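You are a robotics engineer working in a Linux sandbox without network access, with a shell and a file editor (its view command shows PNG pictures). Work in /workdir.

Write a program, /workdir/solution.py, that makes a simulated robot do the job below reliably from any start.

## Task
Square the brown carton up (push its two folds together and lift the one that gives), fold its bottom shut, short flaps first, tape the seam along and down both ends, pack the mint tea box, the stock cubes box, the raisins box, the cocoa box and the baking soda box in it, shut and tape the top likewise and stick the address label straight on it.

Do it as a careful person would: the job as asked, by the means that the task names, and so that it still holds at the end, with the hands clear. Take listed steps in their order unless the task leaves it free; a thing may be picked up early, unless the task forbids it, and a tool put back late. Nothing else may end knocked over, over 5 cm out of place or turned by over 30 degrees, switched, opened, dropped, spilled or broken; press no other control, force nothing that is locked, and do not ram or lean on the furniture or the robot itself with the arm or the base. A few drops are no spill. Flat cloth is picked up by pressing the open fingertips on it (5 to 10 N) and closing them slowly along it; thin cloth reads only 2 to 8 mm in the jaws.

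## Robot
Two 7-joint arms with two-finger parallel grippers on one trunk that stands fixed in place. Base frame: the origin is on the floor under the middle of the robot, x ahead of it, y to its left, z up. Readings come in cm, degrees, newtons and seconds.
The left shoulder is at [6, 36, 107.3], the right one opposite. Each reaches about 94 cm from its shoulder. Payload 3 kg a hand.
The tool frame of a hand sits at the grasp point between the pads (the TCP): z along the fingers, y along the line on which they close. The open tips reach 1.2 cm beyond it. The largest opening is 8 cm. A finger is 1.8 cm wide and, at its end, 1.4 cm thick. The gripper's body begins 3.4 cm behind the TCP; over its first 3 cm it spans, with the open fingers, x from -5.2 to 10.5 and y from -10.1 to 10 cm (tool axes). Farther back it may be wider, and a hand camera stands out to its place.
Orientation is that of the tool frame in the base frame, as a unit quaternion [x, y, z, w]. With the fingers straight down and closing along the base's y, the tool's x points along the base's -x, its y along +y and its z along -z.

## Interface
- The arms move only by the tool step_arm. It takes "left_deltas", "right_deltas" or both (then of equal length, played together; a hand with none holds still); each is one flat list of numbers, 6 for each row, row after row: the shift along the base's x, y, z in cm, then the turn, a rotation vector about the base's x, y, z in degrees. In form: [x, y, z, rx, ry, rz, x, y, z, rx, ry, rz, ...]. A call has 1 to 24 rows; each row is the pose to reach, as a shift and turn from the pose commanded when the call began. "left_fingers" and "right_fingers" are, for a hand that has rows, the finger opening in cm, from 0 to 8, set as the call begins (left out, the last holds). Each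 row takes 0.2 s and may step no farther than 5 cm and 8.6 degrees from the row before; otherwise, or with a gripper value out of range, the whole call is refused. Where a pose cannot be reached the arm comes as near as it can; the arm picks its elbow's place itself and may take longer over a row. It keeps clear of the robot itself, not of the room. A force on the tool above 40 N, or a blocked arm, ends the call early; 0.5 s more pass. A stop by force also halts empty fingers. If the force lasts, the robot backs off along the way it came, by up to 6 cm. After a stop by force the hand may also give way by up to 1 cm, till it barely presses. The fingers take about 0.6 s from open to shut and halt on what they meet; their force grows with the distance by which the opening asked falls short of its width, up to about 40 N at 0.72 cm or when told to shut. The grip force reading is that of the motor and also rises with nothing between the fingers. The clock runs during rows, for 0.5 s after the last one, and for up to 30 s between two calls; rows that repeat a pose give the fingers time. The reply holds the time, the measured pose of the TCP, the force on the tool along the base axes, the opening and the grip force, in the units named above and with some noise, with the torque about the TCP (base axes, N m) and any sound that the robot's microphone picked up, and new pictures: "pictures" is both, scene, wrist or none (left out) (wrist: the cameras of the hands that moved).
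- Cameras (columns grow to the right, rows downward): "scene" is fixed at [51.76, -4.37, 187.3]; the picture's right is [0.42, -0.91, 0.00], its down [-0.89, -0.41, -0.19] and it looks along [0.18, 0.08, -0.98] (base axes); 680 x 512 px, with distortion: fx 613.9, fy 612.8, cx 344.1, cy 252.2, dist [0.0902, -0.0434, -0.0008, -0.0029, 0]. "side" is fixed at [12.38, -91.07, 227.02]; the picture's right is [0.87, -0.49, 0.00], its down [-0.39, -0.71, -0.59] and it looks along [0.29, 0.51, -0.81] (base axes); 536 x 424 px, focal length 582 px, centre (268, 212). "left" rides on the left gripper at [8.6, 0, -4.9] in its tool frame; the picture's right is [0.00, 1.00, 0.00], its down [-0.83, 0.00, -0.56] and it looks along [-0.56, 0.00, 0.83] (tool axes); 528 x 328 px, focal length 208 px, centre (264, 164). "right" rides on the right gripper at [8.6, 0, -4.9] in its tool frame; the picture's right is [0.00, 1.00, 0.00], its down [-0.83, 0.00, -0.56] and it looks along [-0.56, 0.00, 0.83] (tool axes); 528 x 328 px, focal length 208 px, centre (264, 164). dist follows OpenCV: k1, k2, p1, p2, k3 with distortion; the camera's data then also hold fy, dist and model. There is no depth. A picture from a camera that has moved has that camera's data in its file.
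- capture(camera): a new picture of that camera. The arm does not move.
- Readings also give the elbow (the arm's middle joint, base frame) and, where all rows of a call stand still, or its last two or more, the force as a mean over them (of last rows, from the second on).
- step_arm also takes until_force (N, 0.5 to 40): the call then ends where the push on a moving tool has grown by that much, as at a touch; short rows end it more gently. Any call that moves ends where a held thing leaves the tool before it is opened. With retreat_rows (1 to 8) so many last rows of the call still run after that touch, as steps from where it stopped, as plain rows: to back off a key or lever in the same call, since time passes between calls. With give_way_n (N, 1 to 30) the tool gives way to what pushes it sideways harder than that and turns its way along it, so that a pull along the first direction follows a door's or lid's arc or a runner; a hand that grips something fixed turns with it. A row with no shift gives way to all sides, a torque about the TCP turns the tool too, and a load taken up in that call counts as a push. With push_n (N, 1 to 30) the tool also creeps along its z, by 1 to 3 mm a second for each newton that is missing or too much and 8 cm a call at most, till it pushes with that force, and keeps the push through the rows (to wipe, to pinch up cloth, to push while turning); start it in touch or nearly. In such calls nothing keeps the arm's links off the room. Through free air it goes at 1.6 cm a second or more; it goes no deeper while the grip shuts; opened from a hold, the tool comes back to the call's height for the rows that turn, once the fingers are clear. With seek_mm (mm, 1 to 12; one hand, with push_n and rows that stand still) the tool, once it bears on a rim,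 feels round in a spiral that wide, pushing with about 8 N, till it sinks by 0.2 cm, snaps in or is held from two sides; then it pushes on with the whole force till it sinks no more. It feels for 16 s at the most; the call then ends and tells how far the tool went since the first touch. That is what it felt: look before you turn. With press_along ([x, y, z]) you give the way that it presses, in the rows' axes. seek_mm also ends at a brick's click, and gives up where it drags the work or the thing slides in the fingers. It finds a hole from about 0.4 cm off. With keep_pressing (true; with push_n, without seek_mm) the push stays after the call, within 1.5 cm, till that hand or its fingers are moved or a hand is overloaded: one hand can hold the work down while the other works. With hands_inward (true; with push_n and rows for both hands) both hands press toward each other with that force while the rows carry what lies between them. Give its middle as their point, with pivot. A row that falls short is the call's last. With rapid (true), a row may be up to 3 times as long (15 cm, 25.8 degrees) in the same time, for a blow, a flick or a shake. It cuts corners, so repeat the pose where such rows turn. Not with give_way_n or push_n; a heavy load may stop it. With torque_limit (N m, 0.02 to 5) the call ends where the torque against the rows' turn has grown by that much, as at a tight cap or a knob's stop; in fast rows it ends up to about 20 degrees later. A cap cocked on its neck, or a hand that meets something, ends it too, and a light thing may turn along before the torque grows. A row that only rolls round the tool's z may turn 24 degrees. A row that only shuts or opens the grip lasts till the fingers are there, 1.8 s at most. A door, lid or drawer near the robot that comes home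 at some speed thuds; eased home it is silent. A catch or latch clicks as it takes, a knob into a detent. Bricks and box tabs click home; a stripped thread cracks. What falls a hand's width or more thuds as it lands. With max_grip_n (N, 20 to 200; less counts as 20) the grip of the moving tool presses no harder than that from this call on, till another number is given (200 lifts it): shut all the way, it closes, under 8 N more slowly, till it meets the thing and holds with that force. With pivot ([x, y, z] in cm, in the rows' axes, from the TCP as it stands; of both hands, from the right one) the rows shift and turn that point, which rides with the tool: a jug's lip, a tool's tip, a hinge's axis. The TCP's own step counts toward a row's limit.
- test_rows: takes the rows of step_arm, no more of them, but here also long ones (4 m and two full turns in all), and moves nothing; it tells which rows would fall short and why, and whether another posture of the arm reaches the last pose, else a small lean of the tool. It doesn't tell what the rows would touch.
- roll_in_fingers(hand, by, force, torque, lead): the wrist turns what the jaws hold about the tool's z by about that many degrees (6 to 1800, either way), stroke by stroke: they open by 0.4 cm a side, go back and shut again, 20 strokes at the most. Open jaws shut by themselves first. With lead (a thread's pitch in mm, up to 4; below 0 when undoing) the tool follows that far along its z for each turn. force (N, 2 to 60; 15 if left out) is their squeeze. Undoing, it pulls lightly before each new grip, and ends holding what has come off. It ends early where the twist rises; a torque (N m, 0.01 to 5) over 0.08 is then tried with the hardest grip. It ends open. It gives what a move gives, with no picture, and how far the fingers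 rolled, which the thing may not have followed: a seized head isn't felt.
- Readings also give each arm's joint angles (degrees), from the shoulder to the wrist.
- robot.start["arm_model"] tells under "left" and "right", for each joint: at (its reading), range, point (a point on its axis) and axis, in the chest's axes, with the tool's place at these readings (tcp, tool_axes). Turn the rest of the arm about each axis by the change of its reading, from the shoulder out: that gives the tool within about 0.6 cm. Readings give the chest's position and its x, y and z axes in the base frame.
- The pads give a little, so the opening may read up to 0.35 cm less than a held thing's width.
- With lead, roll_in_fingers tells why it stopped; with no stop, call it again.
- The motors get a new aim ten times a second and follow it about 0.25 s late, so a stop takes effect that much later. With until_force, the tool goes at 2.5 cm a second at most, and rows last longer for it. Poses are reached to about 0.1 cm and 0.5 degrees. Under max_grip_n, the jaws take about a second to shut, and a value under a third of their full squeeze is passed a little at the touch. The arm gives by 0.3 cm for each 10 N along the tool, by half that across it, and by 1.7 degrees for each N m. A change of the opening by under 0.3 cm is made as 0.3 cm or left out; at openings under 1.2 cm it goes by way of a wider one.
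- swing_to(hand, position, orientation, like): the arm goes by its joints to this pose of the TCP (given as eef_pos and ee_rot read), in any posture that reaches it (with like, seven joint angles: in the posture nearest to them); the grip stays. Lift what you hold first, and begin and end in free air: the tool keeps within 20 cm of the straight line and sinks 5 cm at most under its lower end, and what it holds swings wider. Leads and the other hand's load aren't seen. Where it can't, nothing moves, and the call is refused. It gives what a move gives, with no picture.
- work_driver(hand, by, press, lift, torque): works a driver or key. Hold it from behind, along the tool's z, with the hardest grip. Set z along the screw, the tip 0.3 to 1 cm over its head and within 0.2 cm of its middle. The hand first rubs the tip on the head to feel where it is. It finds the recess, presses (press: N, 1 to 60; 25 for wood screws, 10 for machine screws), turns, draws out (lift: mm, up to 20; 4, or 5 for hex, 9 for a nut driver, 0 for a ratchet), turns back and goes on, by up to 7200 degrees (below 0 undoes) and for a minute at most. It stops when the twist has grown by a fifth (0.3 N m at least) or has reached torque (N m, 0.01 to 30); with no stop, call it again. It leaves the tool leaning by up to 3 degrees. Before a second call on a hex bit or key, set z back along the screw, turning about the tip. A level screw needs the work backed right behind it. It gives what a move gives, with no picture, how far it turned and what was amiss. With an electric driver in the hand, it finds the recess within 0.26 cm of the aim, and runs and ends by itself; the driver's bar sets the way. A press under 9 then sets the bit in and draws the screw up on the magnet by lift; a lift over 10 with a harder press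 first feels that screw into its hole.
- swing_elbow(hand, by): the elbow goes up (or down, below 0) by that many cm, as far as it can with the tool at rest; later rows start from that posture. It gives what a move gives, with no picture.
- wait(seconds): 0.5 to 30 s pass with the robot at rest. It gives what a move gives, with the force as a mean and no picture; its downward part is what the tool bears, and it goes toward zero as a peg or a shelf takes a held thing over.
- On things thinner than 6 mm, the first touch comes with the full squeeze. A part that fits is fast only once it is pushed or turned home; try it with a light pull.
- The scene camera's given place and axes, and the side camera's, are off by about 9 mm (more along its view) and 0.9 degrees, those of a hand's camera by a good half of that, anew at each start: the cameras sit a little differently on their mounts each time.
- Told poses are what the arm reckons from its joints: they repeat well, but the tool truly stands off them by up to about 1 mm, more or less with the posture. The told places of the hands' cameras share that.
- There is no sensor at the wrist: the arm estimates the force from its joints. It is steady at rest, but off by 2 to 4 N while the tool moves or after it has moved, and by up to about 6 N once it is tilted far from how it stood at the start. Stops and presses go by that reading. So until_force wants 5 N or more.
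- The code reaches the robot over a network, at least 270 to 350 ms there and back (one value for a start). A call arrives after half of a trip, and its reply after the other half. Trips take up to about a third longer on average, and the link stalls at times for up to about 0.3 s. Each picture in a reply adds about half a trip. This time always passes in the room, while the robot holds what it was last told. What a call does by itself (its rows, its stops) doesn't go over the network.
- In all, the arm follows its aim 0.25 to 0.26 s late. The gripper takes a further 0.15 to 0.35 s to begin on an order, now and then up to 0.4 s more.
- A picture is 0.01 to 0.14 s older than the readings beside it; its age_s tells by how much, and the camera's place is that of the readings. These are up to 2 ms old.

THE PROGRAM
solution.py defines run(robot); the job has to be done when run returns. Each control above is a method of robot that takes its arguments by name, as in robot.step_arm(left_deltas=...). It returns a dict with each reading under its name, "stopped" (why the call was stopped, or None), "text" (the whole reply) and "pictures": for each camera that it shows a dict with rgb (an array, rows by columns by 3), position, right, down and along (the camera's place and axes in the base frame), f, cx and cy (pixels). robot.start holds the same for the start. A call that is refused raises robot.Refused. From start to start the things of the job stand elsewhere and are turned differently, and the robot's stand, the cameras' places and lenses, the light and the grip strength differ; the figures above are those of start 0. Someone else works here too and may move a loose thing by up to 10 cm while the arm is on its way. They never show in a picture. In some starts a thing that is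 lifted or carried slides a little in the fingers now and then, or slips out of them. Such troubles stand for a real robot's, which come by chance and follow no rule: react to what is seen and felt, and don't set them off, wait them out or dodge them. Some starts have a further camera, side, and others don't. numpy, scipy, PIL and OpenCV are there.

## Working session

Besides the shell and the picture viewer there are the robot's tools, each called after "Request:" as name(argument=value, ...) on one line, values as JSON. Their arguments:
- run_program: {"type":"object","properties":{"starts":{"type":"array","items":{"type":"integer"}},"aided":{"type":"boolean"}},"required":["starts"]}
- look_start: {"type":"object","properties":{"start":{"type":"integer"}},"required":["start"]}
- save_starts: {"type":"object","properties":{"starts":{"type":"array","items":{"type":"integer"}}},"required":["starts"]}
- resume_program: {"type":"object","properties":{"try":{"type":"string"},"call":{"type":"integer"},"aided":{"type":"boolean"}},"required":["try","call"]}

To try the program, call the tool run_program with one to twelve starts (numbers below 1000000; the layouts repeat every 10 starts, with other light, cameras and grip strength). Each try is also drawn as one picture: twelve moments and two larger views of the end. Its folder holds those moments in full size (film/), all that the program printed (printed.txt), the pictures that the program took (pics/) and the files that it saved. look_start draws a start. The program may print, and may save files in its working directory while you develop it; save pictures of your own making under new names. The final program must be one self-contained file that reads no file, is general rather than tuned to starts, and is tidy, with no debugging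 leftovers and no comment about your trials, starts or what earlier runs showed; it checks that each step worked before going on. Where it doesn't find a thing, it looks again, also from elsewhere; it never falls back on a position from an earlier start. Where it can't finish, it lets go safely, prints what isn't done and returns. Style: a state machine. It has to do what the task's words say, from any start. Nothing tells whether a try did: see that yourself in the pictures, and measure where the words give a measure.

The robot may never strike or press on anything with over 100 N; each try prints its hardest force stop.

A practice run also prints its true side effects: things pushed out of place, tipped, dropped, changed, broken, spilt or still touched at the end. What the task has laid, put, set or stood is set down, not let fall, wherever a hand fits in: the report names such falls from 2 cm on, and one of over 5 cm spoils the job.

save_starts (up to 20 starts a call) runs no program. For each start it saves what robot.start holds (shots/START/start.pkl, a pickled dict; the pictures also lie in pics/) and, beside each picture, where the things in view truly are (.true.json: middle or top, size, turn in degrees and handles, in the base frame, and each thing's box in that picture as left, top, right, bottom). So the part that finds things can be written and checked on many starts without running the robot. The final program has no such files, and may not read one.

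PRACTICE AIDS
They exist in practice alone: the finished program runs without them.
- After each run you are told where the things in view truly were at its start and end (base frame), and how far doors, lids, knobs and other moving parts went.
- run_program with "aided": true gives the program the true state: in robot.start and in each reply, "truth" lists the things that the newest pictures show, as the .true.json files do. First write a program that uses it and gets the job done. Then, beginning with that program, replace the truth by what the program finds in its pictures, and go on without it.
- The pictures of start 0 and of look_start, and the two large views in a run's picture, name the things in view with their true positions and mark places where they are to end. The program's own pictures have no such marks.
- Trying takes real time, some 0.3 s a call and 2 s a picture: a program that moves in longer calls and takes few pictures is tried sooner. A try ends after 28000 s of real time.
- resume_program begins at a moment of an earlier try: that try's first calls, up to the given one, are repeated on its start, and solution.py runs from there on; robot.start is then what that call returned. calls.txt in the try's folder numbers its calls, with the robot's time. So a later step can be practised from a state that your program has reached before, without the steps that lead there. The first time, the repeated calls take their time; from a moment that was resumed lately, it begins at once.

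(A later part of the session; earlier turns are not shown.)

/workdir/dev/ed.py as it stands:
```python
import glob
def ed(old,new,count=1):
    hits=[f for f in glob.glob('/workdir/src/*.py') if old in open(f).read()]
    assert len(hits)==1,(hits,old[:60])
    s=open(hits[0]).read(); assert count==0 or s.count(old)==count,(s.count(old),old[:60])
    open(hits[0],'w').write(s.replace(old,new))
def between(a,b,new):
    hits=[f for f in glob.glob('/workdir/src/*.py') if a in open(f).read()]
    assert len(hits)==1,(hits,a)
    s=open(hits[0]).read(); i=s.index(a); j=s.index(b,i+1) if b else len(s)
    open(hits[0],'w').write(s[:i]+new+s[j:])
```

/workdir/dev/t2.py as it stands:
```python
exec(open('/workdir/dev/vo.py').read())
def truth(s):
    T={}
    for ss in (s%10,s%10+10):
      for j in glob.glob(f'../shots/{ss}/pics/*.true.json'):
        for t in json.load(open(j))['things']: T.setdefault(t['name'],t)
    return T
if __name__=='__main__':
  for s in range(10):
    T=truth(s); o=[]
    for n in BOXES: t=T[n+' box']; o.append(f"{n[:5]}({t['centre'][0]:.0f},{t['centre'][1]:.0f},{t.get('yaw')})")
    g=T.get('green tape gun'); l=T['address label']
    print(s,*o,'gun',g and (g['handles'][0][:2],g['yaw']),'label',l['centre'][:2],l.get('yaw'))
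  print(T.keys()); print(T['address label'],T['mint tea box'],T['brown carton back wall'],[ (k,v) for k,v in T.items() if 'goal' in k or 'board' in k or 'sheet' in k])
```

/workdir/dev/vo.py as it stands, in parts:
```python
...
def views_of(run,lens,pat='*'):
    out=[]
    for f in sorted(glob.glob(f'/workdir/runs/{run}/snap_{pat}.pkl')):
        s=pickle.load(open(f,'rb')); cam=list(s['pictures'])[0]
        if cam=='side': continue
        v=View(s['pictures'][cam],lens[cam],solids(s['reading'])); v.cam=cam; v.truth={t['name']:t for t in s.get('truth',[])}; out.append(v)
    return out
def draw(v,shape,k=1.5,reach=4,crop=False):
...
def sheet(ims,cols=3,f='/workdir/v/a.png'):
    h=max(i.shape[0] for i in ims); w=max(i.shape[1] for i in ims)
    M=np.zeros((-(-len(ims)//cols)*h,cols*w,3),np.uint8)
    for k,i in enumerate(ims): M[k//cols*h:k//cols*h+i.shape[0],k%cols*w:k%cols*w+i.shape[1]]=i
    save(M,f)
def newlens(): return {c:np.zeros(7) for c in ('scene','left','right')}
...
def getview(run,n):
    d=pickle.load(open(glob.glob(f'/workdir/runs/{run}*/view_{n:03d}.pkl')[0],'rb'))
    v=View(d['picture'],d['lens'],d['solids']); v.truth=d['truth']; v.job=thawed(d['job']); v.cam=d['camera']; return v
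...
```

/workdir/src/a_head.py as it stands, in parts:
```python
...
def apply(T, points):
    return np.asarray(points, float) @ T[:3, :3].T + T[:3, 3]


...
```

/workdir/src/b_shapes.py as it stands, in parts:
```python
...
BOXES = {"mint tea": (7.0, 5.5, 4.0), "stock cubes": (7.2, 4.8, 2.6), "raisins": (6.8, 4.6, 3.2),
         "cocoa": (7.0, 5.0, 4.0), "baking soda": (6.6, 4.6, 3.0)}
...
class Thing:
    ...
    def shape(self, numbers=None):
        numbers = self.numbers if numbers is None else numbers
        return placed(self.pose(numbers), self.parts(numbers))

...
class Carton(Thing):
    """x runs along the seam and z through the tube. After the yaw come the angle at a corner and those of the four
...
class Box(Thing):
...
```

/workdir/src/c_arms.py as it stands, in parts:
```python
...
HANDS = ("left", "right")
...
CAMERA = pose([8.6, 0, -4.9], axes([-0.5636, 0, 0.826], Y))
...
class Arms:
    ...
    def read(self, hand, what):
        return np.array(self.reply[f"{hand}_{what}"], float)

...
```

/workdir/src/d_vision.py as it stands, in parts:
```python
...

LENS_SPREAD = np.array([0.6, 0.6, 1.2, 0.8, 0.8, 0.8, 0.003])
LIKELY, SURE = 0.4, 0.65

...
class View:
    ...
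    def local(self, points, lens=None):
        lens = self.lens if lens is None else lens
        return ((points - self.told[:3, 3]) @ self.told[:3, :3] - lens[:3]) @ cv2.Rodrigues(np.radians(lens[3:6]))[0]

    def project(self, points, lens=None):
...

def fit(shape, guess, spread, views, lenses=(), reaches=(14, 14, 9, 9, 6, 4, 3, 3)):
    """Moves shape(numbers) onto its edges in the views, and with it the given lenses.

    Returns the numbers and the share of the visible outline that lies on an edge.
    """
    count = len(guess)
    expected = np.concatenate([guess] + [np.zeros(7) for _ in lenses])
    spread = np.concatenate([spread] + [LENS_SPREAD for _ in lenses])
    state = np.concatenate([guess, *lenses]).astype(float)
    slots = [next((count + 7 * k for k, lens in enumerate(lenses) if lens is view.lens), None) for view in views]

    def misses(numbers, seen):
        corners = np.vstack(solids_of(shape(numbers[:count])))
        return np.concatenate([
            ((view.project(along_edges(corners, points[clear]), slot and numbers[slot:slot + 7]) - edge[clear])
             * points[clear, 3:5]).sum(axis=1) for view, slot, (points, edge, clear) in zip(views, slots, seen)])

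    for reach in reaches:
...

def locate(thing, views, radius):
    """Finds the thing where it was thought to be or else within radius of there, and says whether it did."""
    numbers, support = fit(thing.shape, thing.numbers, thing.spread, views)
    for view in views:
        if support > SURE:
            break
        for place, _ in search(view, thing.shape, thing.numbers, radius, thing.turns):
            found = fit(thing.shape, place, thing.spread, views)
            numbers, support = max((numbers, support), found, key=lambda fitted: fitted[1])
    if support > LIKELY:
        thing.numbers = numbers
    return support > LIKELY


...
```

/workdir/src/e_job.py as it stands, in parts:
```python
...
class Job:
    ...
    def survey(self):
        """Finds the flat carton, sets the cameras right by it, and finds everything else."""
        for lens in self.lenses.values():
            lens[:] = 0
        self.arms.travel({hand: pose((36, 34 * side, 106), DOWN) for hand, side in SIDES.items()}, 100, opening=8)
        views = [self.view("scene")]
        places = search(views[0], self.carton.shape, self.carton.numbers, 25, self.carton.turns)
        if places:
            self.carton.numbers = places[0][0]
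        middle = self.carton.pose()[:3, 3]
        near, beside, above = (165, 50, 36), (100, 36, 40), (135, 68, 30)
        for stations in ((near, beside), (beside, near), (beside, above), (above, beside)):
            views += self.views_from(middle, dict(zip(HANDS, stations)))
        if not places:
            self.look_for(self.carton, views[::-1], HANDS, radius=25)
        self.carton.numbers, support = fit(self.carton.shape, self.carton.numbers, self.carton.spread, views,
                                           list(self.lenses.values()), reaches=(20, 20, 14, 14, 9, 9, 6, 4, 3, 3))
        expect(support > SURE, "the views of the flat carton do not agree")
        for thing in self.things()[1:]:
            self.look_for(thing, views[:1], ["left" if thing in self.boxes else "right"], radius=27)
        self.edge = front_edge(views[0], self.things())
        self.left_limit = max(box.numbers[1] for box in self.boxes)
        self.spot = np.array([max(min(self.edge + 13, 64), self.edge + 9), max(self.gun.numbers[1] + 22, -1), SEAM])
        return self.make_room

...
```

View /workdir/v/a.png

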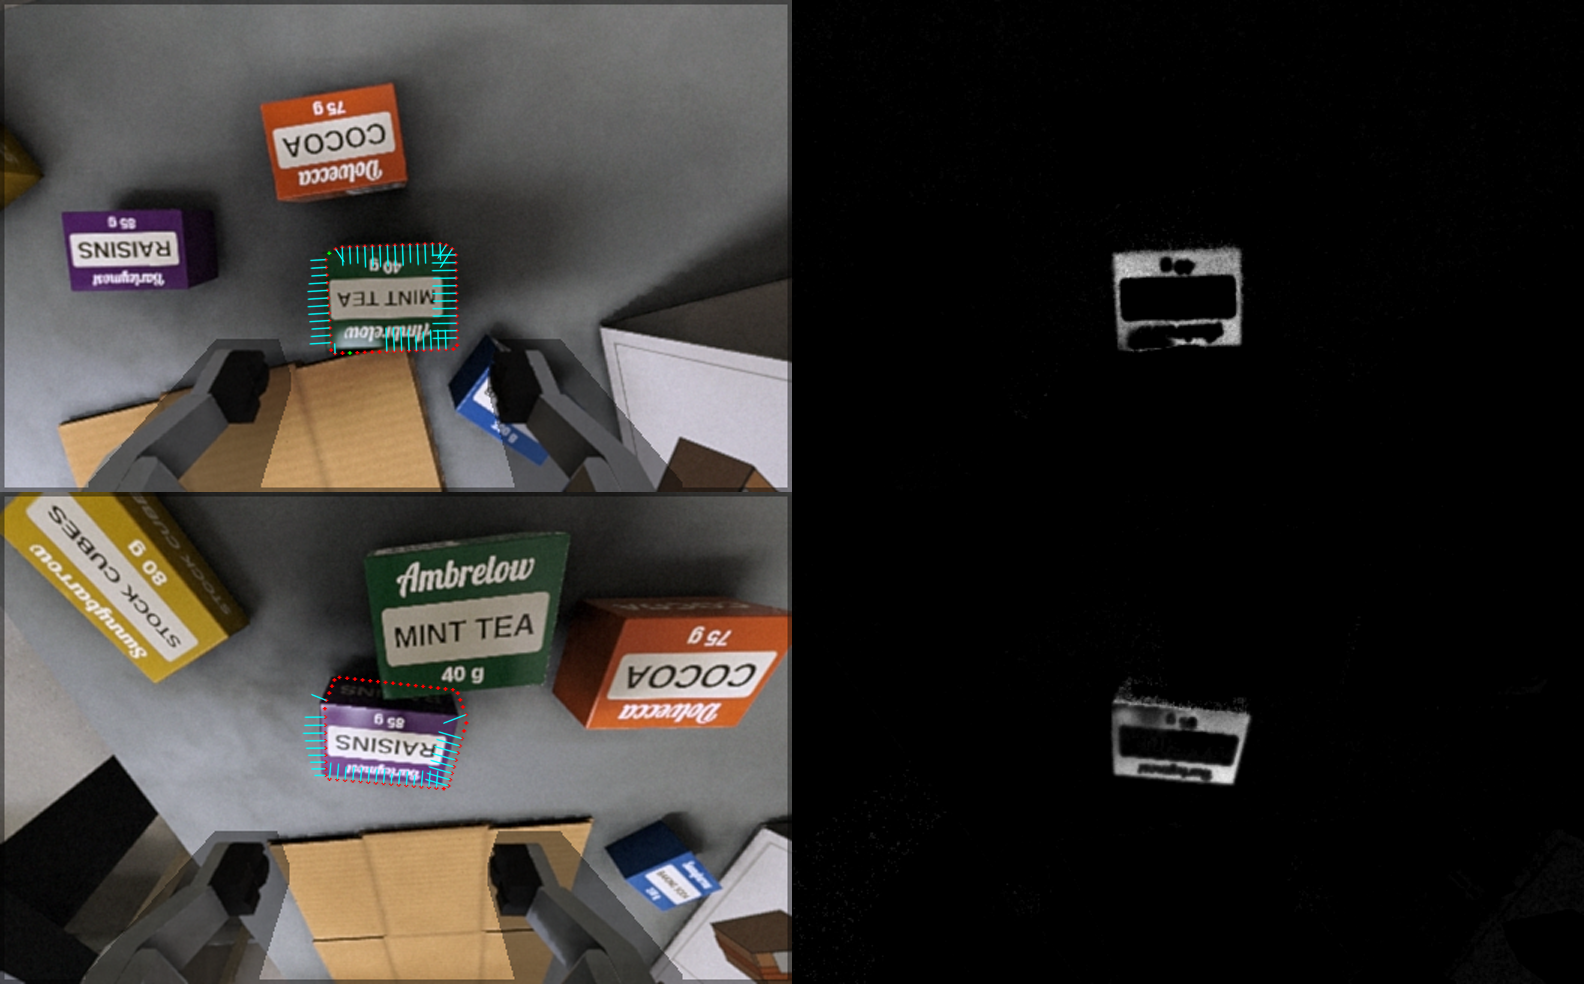

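```bash
cd /workdir/dev; cat > t6.py <<'E'
exec(open('/workdir/dev/vo.py').read())
np.set_printoptions(precision=2)
ns=[2,4,5,7,8,10,11,13,14]
V=[getview('039',n) for n in ns+[16]]; J=V[-1].job; T=V[-1].truth
L=newlens()
for v in V: v.lens=L[v.cam]
boxes=[p for b in J.boxes for p in b.shape([*T[b.name+' box']['centre'][:2],T[b.name+' box']['yaw']])]
true=np.array([71,8,0,2,0,0,0,0.])
def run(label,shape,guess,spread,views):
    for l in L.values(): l[:]=0
    n,s=fit(shape,guess,spread,views,list(L.values()),reaches=(20,20,14,14,9,9,6,4,3,3,3)); print(label,n[:6],round(s,2),*[L[k][:6] for k in L])
run('free',J.carton.shape,true,J.carton.spread,V[:-1])
run('true carton',J.carton.shape,true,J.carton.spread*1e-3,V[:-1])
run('true all',lambda n:J.carton.shape(n)+boxes,true,J.carton.spread*1e-3,V)
def scaled(n): return [((c-[71,8,74])*[1+n[0]/25.3,1+n[1]/37,1]+[71,8,74+n[2]],t) for c,t in J.carton.shape(true)]+boxes
run('size',scaled,np.zeros(3),np.ones(3)*.5,V)
sheet([draw(v,J.carton.shape(true)+boxes,k=1.5) for v in (V[1],V[3],V[7],V[-1])],2)
E
python3 t6.py
```

```text
free [70.86  7.93 -0.02  1.98  0.01 -0.  ] 0.93 [ 0.12 -0.03  0.69  0.11  0.34  0.08] [ 0.19 -0.51 -1.08  0.1   0.4  -0.  ] [ 0.26  0.09  0.73 -0.23  0.38 -0.18]
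true carton [71.  8. -0.  2.  0. -0.] 0.91 [ 0.12 -0.05  0.74  0.17  0.33  0.05] [ 0.34 -0.48 -1.08  0.1   0.41 -0.13] [ 0.17  0.14  0.8  -0.3   0.38 -0.24]
true all [71.  8. -0.  2.  0. -0.] 0.86 [ 0.27 -0.03  0.47  0.2   0.24  0.05] [ 0.61 -0.24 -1.18  0.48  0.07 -0.22] [ 0.08  0.24  0.76 -0.14  0.52 -0.13]
size [-0.04  0.13  0.08] 0.87 [ 0.27 -0.13  0.37  0.16  0.24  0.04] [ 0.65 -0.27 -1.21  0.37  0.01 -0.25] [ 0.05  0.26  0.73 -0.13  0.53 -0.16]
```

View /workdir/v/a.png

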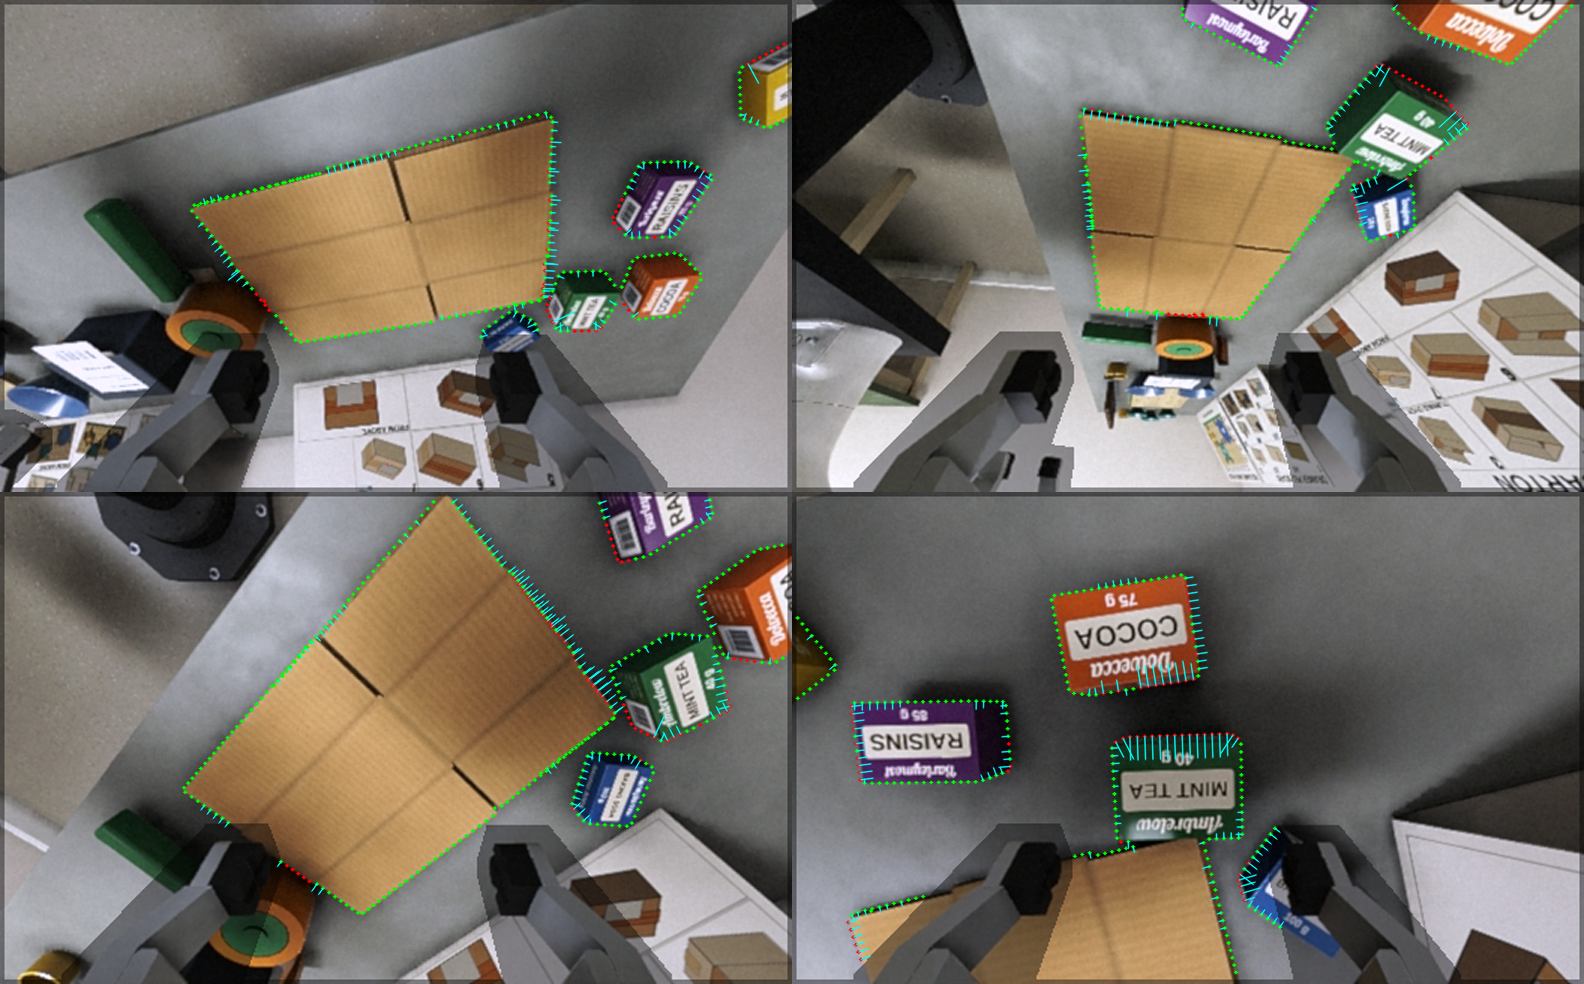

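```bash
cd /workdir/dev; cat > t7.py <<'E'
exec(open('/workdir/dev/vo.py').read())
exec(open('/workdir/dev/t2.py').read().split("if __name__")[0].split("\n",1)[1])
FLAT={0:(70.85,1.9,-13),1:(71,8,0),2:(70.45,-9,20),8:(71,3,0)}
np.set_printoptions(precision=2)
ims=[];data=[]
def pads(views):
    light=cv2.GaussianBlur(np.max([v.light for v in views],axis=0),(0,0),1.0); out=[]
    v=views[0]; tool=v.told@np.linalg.inv(CAMERA)
    for s in (-1,1):
        u=np.round(v.project(apply(tool,[[0,s*4.5,0.3]]),np.zeros(7))[0]).astype(int)
        w=light[u[1]-42:u[1]+42,u[0]-45:u[0]+45]
        lo=np.percentile(w,4); thr=lo+ (np.percentile(w,30)-lo)*0.5
        m=cv2.morphologyEx((w<thr).astype(np.uint8),cv2.MORPH_OPEN,np.ones((5,5)))
        n,lab,st,c=cv2.connectedComponentsWithStats(m); k=1+np.argmax(st[1:,4])
        out.append(c[k]+0.5+u-[45,42]); ims.append(cv2.resize(np.dstack([w*1.5,w*1.5,w*1.5+120*(lab==k)]),None,fx=2,fy=2))
    return np.array(out)
for run,s in (('039',1),('036_start1',1),('037_start0',0),('037_start2',2),('037_start8',8)):
    L=newlens(); T=truth(s)
    if run=='039':
        V=[getview('039',n) for n in [2,4,5,7,8,10,11,13,14]]
        for v in V: v.lens=L[v.cam]
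    else: V=views_of(run,L)
    C=Carton([*FLAT[s],2,0,0,0,0]); boxes=[p for n in BOXES for p in Box(n,[*T[n+' box']['centre'][:2],T[n+' box']['yaw']]).shape()]
    n,sup=fit(C.shape,C.numbers,C.spread,V,list(L.values()),reaches=(20,20,14,14,9,9,6,4,3,3)); free={k:l.copy() for k,l in L.items()}
    n2,sup=fit(lambda n:C.shape(n)+boxes,C.numbers,C.spread*0.01,V,list(L.values()),reaches=(6,6,4,3,3,3))
    for h in HANDS:
        W=[v for v in V if v.cam==h]; px=pads(W); v=W[0]; tool=v.told@np.linalg.inv(CAMERA)
        from scipy.optimize import least_squares
        r=least_squares(lambda p:(v.project(apply(tool,[[p[0],p[3]-p[1],p[2]],[p[0],p[3]+p[1],p[2]]]))-px).ravel(),[0,4.5,0.3,0])
        print(run,h,'free',free[h][:6],'true',L[h][:6],'pad',r.x,round(np.abs(r.fun).max(),1))
sheet(ims,8)
E
python3 t7.py
```

```text
039 left free [ 0.19 -0.51 -1.08  0.1   0.4   0.  ] true [ 0.51 -0.37 -1.2   0.29  0.15 -0.13] pad [-64.05  34.71  41.03  -3.72] 2.4
039 right free [ 0.26  0.09  0.73 -0.23  0.38 -0.18] true [ 0.11  0.22  0.75 -0.16  0.5  -0.11] pad [-821.52  464.73  469.19   -9.35] 0.7Traceback (most recent call last):
  File "/workdir/dev/t7.py", line 22, in <module>
    else: V=views_of(run,L)
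            ~~~~~~~~^^^^^^^
  File "<string>", line 13, in views_of
  File "<string>", line 7, in solids
TypeError: 'numpy.ndarray' object is not callable
```

View /workdir/v/a.png

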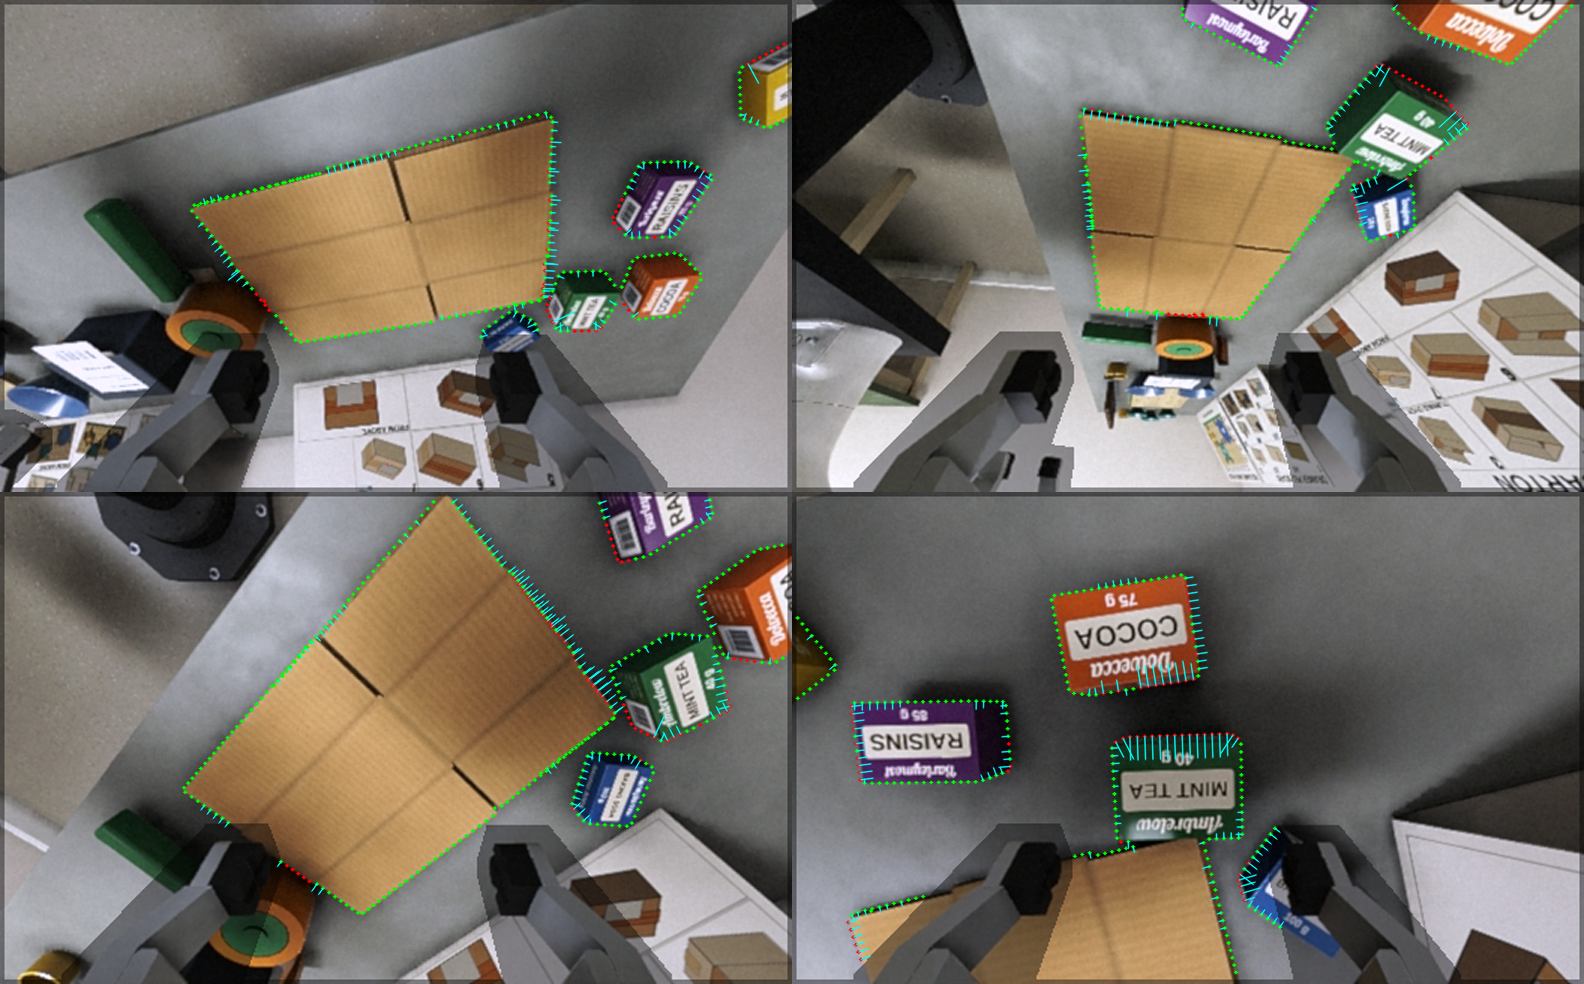

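```bash
cd /workdir/dev; sed -i 's/tool=v.told/TT=v.told/g; s/apply(tool,/apply(TT,/g; s/\[\[p\[0\],p\[3\]-p\[1\],p\[2\]\],\[p\[0\],p\[3\]+p\[1\],p\[2\]\]\]/[[p[0],p[1]-4.55,p[2]],[p[0],p[1]+4.55,p[2]]]/; s/\[0,4.5,0.3,0\])/[0,0,0.3])/' t7.py; python3 t7.py
```

```text
039 left free [ 0.19 -0.51 -1.08  0.1   0.4   0.  ] true [ 0.51 -0.37 -1.2   0.29  0.15 -0.13] pad [-0.07 -0.04  0.44] 2.4
039 right free [ 0.26  0.09  0.73 -0.23  0.38 -0.18] true [ 0.11  0.22  0.75 -0.16  0.5  -0.11] pad [-0.12  0.01  0.24] 0.7
036_start1 left free [ 0.79 -0.49 -1.15  0.21 -0.1   0.11] true [ 0.76 -0.52 -1.17  0.1  -0.24 -0.16] pad [-0.2   0.07  0.45] 0.1
036_start1 right free [-0.01  0.17  0.78  0.09  0.47  0.07] true [ 0.11 -0.01  0.81 -0.05  0.35 -0.09] pad [-0.53 -0.06  0.42] 0.1
037_start0 left free [0.06 0.05 0.38 0.4  0.3  0.07] true [ 0.11  0.13  0.36  0.55  0.33 -0.1 ] pad [-0.06 -0.08  0.35] 2.2
037_start0 right free [ 0.39 -0.05 -0.41  0.1   0.33  0.14] true [ 0.28  0.02 -0.38  0.11  0.54 -0.04] pad [-0.24  0.11  0.4 ] 0.1
037_start2 left free [ 0.33  0.12 -0.86  0.08  0.16  0.04] true [ 0.42  0.04 -0.94  0.02  0.21 -0.11] pad [-0.16 -0.07  0.4 ] 2.3
037_start2 right free [-0.04 -0.16  0.91 -0.11 -0.48 -0.57] true [ 0.01 -0.    0.93  0.01 -0.47 -0.63] pad [-0.8   0.15  0.77] 0.0
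037_start8 left free [-0.05 -0.25  0.1  -0.11 -0.33 -0.12] true [-0.22 -0.01  0.05  0.24 -0.14 -0.25] pad [-0.06 -0.1   0.46] 2.4
037_start8 right free [-0.03  0.29  0.22 -0.15  0.36 -0.1 ] true [-0.06  0.25  0.19 -0.12  0.37 -0.11] pad [-0.02 -0.08  0.37] 0.2
```

View /workdir/v/a.png

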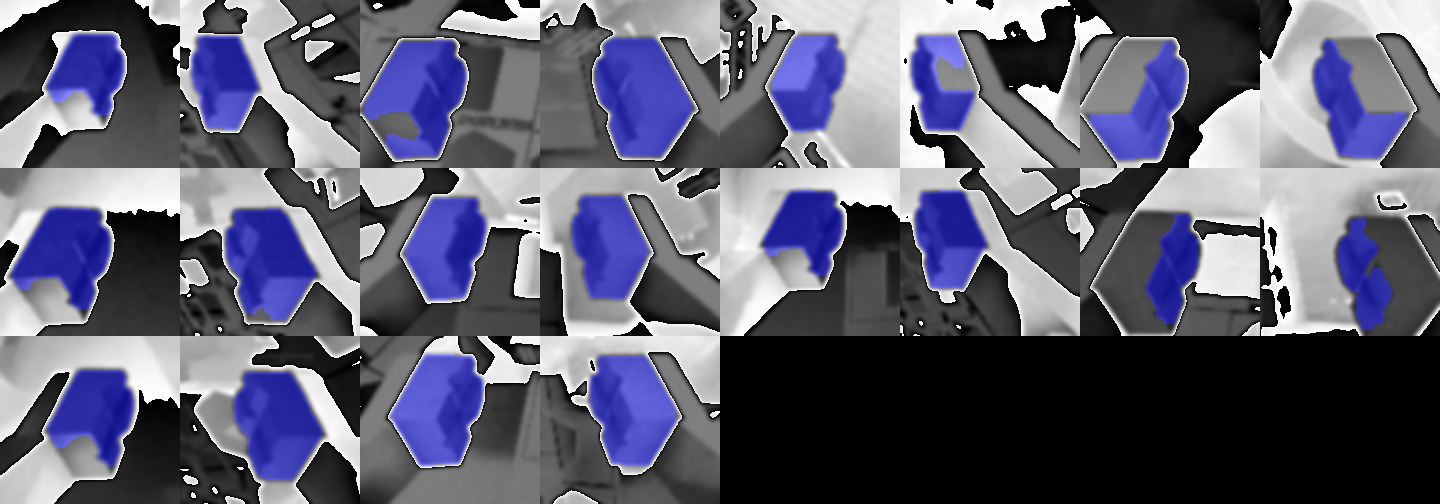

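```bash
cd /workdir/dev; python3 - <<'E'
from ed import *
ed("LENS_SPREAD = np.array([0.6, 0.6, 1.2, 0.8, 0.8, 0.8, 0.003])\n","""LENS_SPREADS = {"scene": [0.6, 0.6, 1.2, 0.8, 0.8, 0.8, 0.003], "left": [0.03, 0.4, 0.8, 0.6, 0.6, 0.6, 0.001]}
LENS_SPREADS["right"] = LENS_SPREADS["left"]
""")
ed("def fit(shape, guess, spread, views, lenses=(), reaches","def fit(shape, guess, spread, views, lenses=None, reaches")
ed("""    count = len(guess)
    expected = np.concatenate([guess] + [np.zeros(7) for _ in lenses])
    spread = np.concatenate([spread] + [LENS_SPREAD for _ in lenses])
    state = np.concatenate([guess, *lenses]).astype(float)
""","""    count, spread = len(guess), np.concatenate([spread] + [LENS_SPREADS[camera] for camera in lenses or {}])
    lenses = list((lenses or {}).values())
    expected = np.concatenate([guess, *lenses]).astype(float)
    state = expected.copy()
""")
ed("def locate(thing, views, radius):",'''def centre_on_fingers(views):
    """Sets a hand camera's sideways error by the middle between its open fingers' black pads."""
    view, pads = views[0], apply(np.linalg.inv(CAMERA), [0.5, 0, 0.3])
    column, row = view.project(apply(view.told, pads))
    light = np.max([cv2.GaussianBlur(other.light, (0, 0), 1) for other in views], axis=0)
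    darkest, middle = light[int(row) - 25:int(row) + 25].min(axis=0), int(column)
    limit = (darkest.min() + np.median(darkest[middle - 50:middle + 50])) / 2
    inner = [middle + 0.5 + side * (50 + np.argmax(darkest[middle + 50 * side::side] < limit)) for side in (-1, 1)]
    if abs(inner[1] - inner[0] - 8 * view.focal[0] / pads[2]) < 35:
        view.lens[0] += (column - np.mean(inner)) * view.local(apply(view.told, pads))[2] / view.focal[0]


def locate(thing, views, radius):''')
ed("""        self.carton.numbers, support = fit(self.carton.shape, self.carton.numbers, self.carton.spread, views,
                                           list(self.lenses.values()), reaches=(20, 20, 14, 14, 9, 9, 6, 4, 3, 3))
""","""        for reaches in ((20, 20, 14, 14, 9, 9, 6), (4, 3, 3)):
            for hand in HANDS:
                centre_on_fingers([view for view in views if view.lens is self.lenses[hand]])
            self.carton.numbers, support = fit(self.carton.shape, self.carton.numbers, self.carton.spread, views, self.lenses, reaches)
""")
E
cat > t7.py <<'E'
exec(open('/workdir/dev/vo.py').read())
exec(open('/workdir/dev/t2.py').read().split("if __name__")[0].split("\n",1)[1])
FLAT={0:(70.85,1.9,-13),1:(71,8,0),2:(70.45,-9,20),8:(71,3,0)}
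np.set_printoptions(precision=2)
for run,s in (('039',1),('036_start1',1),('037_start0',0),('037_start2',2),('037_start8',8)):
    L=newlens(); T=truth(s)
    if run=='039':
        V=[getview('039',n) for n in [2,4,5,7,8,10,11,13,14]]
        for v in V: v.lens=L[v.cam]
    else: V=views_of(run,L)
    C=Carton([*FLAT[s],2,0,0,0,0]); C.numbers[:3]+=[0.7,-0.5,1]
    for reaches in ((20, 20, 14, 14, 9, 9, 6), (4, 3, 3)):
        for h in HANDS: centre_on_fingers([v for v in V if v.cam==h])
        C.numbers,sup=fit(C.shape,C.numbers,C.spread,V,L,reaches)
    print(run,C.numbers[:3]-FLAT[s],round(sup,2),*[L[k][:6] for k in L])
    o=[]
    for n in BOXES:
        t=np.array([*T[n+' box']['centre'][:2],T[n+' box']['yaw']]); b=Box(n,t); o.append(fit(b.shape,t,b.spread,V[:1])[0]-t)
    print('    scene boxes',*o)
    if run=='039':
        for n,k in ((16,0),(29,2)):
            v=getview('039',n); v.lens=L['left']; b=v.job.boxes[k]; t=v.truth[b.name+' box']; print(fit(b.shape,b.numbers,b.spread,[v]),t['centre'],t['yaw'])
E
python3 t7.py
```

```text
039 [-0.14 -0.08  0.26] 0.93 [ 0.17 -0.05  0.73  0.09  0.3  -0.16] [ 0.01 -0.51 -1.07  0.1   0.66 -0.19] [ 0.11  0.07  0.73 -0.24  0.62 -0.4 ]
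    scene boxes [-0.26 -0.29 -1.78] [-0.19 -0.35  1.47] [-0.24 -0.34 -1.13] [-0.38 -0.22  0.13] [-0.31 -0.07  0.79]
(array([ 82.78,  30.05, 168.44]), np.float64(0.4918032786885246)) [83.2, 30.3, 76.0] 168.0
(array([ 69.14,  36.72, -12.07]), np.float64(0.43548387096774194)) [69.4, 36.4, 75.6] 167.0
036_start1 [ 0.18 -0.14 -0.76] 0.94 [ 0.17 -0.09  0.83  0.21  0.46  0.8 ] [ 0.03 -0.6  -1.02  0.29  0.74  0.55] [ 0.15  0.01  0.87 -0.04  0.6   0.56]
    scene boxes [ 0.44 -0.55 -2.42] [ 0.76 -0.21  0.64] [ 0.57 -0.4  -1.12] [ 0.48 -0.46 -0.69] [ 0.24 -0.44 -0.03]
037_start0 [-0.04 -0.1  -0.06] 0.96 [ 0.07 -0.02 -0.31  0.16 -0.01 -0.78] [ 0.23  0.07  0.41  0.41  0.06 -0.04] [ 0.2  -0.05 -0.39  0.09  0.59  0.11]
    scene boxes [-0.05 -0.36 -0.58] [ 0.09 -0.24  0.9 ] [-0.23 -0.45 -0.29] [-0.12 -0.35 -1.25] [-0.17 -0.18 -0.04]
037_start2 [-0.09 -0.14  0.43] 0.94 [ 0.11  0.35  0.03 -1.11  0.29 -0.36] [ 0.01  0.16 -0.92  0.19  0.62 -0.31] [-0.17 -0.19  0.94 -0.15 -0.23 -1.02]
    scene boxes [-0.39 -0.19  0.9 ] [-0.05 -0.14 -0.37] [-0.41 -0.28  1.71] [-0.59 -0.13 -0.14] [-0.46 -0.18  0.65]
037_start8 [ 0.04  0.09 -0.31] 0.91 [-0.21 -0.05  1.09  0.04 -0.21  0.88] [-0.04 -0.26  0.1  -0.11 -0.35  0.07] [ 0.07  0.3   0.23 -0.13  0.23  0.07]
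    scene boxes [-0.03  0.    0.71] [ 0.16 -0.01  0.88] [ 0.17  0.07 -0.47] [ 0.05  0.   -0.13] [ 0.12  0.11 -0.55]
```

```bash
cd /workdir/dev; cat > t8.py <<'E'
exec(open('/workdir/dev/vo.py').read())
L=newlens()
V=[getview('039',n) for n in [4,7,10,13]]
for v in V: v.lens=L[v.cam]
view, pads = V[0], apply(np.linalg.inv(CAMERA), [0.5, 0, 0.3]); print(pads)
column, row = view.project(apply(view.told, pads)); print(column,row)
light = np.max([cv2.GaussianBlur(other.light, (0, 0), 1) for other in V], axis=0)
darkest, middle = light[int(row) - 25:int(row) + 25].min(axis=0), int(column)
print(np.round(darkest[150:380:4]))
limit = (darkest.min() + np.median(darkest[middle - 50:middle + 50])) / 2
print(limit,[middle + 0.5 + side * (50 + np.argmax(darkest[middle + 50 * side::side] < limit)) for side in (-1, 1)])
E
python3 t8.py
```

```text
[0.   3.76 8.86]
264.0 252.2644768384129
[ 24.  22.  22.  21.  15.  14.  14.  57. 186. 183. 175. 169. 154. 154. 147. 106. 106. 105.  74.  75. 103. 120. 128. 132. 132. 111. 137. 139. 141. 144. 147. 149. 150. 152. 153. 152. 138. 140. 138.
 143. 137. 142. 137. 132.  84.  22.  23.  20.  21.  21.  20.  20.  23. 132. 132. 131. 130. 127.]
75.00163 [np.float64(178.5), np.float64(327.5)]
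```

```bash
cd /workdir/dev; python3 - <<'E'
from ed import *
ed("if abs(inner[1] - inner[0] - 8 * view.focal[0] / pads[2]) < 35:","if 5.5 < (inner[1] - inner[0]) * pads[2] / view.focal[0] < 9:")
E
python3 t7.py
```

```text
039 [-0.1  -0.07 -0.19] 0.92 [ 0.15 -0.05  0.75  0.12  0.35  0.26] [ 0.52 -0.51 -1.05  0.09 -0.01  0.09] [ 0.14  0.11  0.74 -0.22  0.5   0.02]
    scene boxes [-0.05 -0.37 -2.05] [ 0.13 -0.25  1.11] [ 0.02 -0.32 -1.33] [-0.1  -0.29 -0.22] [-0.17 -0.2   0.43]
(array([ 83.06,  29.97, 168.17]), np.float64(0.47540983606557374)) [83.2, 30.3, 76.0] 168.0
(array([ 69.46,  36.68, -12.39]), np.float64(0.43548387096774194)) [69.4, 36.4, 75.6] 167.0
036_start1 [ 0.04 -0.12 -0.4 ] 0.95 [ 0.16 -0.07  0.79  0.16  0.4   0.46] [ 0.5  -0.59 -1.08  0.18  0.19  0.25] [0.16 0.14 0.83 0.07 0.41 0.25]
    scene boxes [ 0.17 -0.47 -2.23] [ 0.4  -0.26  0.92] [ 0.26 -0.37 -1.47] [ 0.15 -0.38 -0.41] [ 0.01 -0.31  0.26]
037_start0 [-0.04 -0.1  -0.06] 0.96 [ 0.07 -0.02 -0.31  0.16 -0.01 -0.78] [ 0.23  0.07  0.41  0.41  0.06 -0.04] [ 0.2  -0.05 -0.39  0.09  0.59  0.11]
    scene boxes [-0.05 -0.36 -0.58] [ 0.09 -0.24  0.9 ] [-0.23 -0.45 -0.29] [-0.12 -0.35 -1.25] [-0.17 -0.18 -0.04]
037_start2 [-0.05 -0.1  -0.05] 0.95 [ 0.09  0.35  0.03 -1.1   0.27  0.09] [ 0.48  0.06 -0.82  0.01 -0.02 -0.01] [-0.15 -0.15  0.95 -0.12 -0.31 -0.59]
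    scene boxes [-0.06 -0.17  0.65] [ 0.19 -0.04 -0.64] [-0.06 -0.18  1.51] [-0.22 -0.24 -0.51] [-0.18 -0.26  0.3 ]
037_start8 [ 0.04  0.09 -0.31] 0.91 [-0.21 -0.05  1.09  0.04 -0.21  0.88] [-0.04 -0.26  0.1  -0.11 -0.35  0.07] [ 0.07  0.3   0.23 -0.13  0.23  0.07]
    scene boxes [-0.03  0.    0.71] [ 0.16 -0.01  0.88] [ 0.17  0.07 -0.47] [ 0.05  0.   -0.13] [ 0.12  0.11 -0.55]
```

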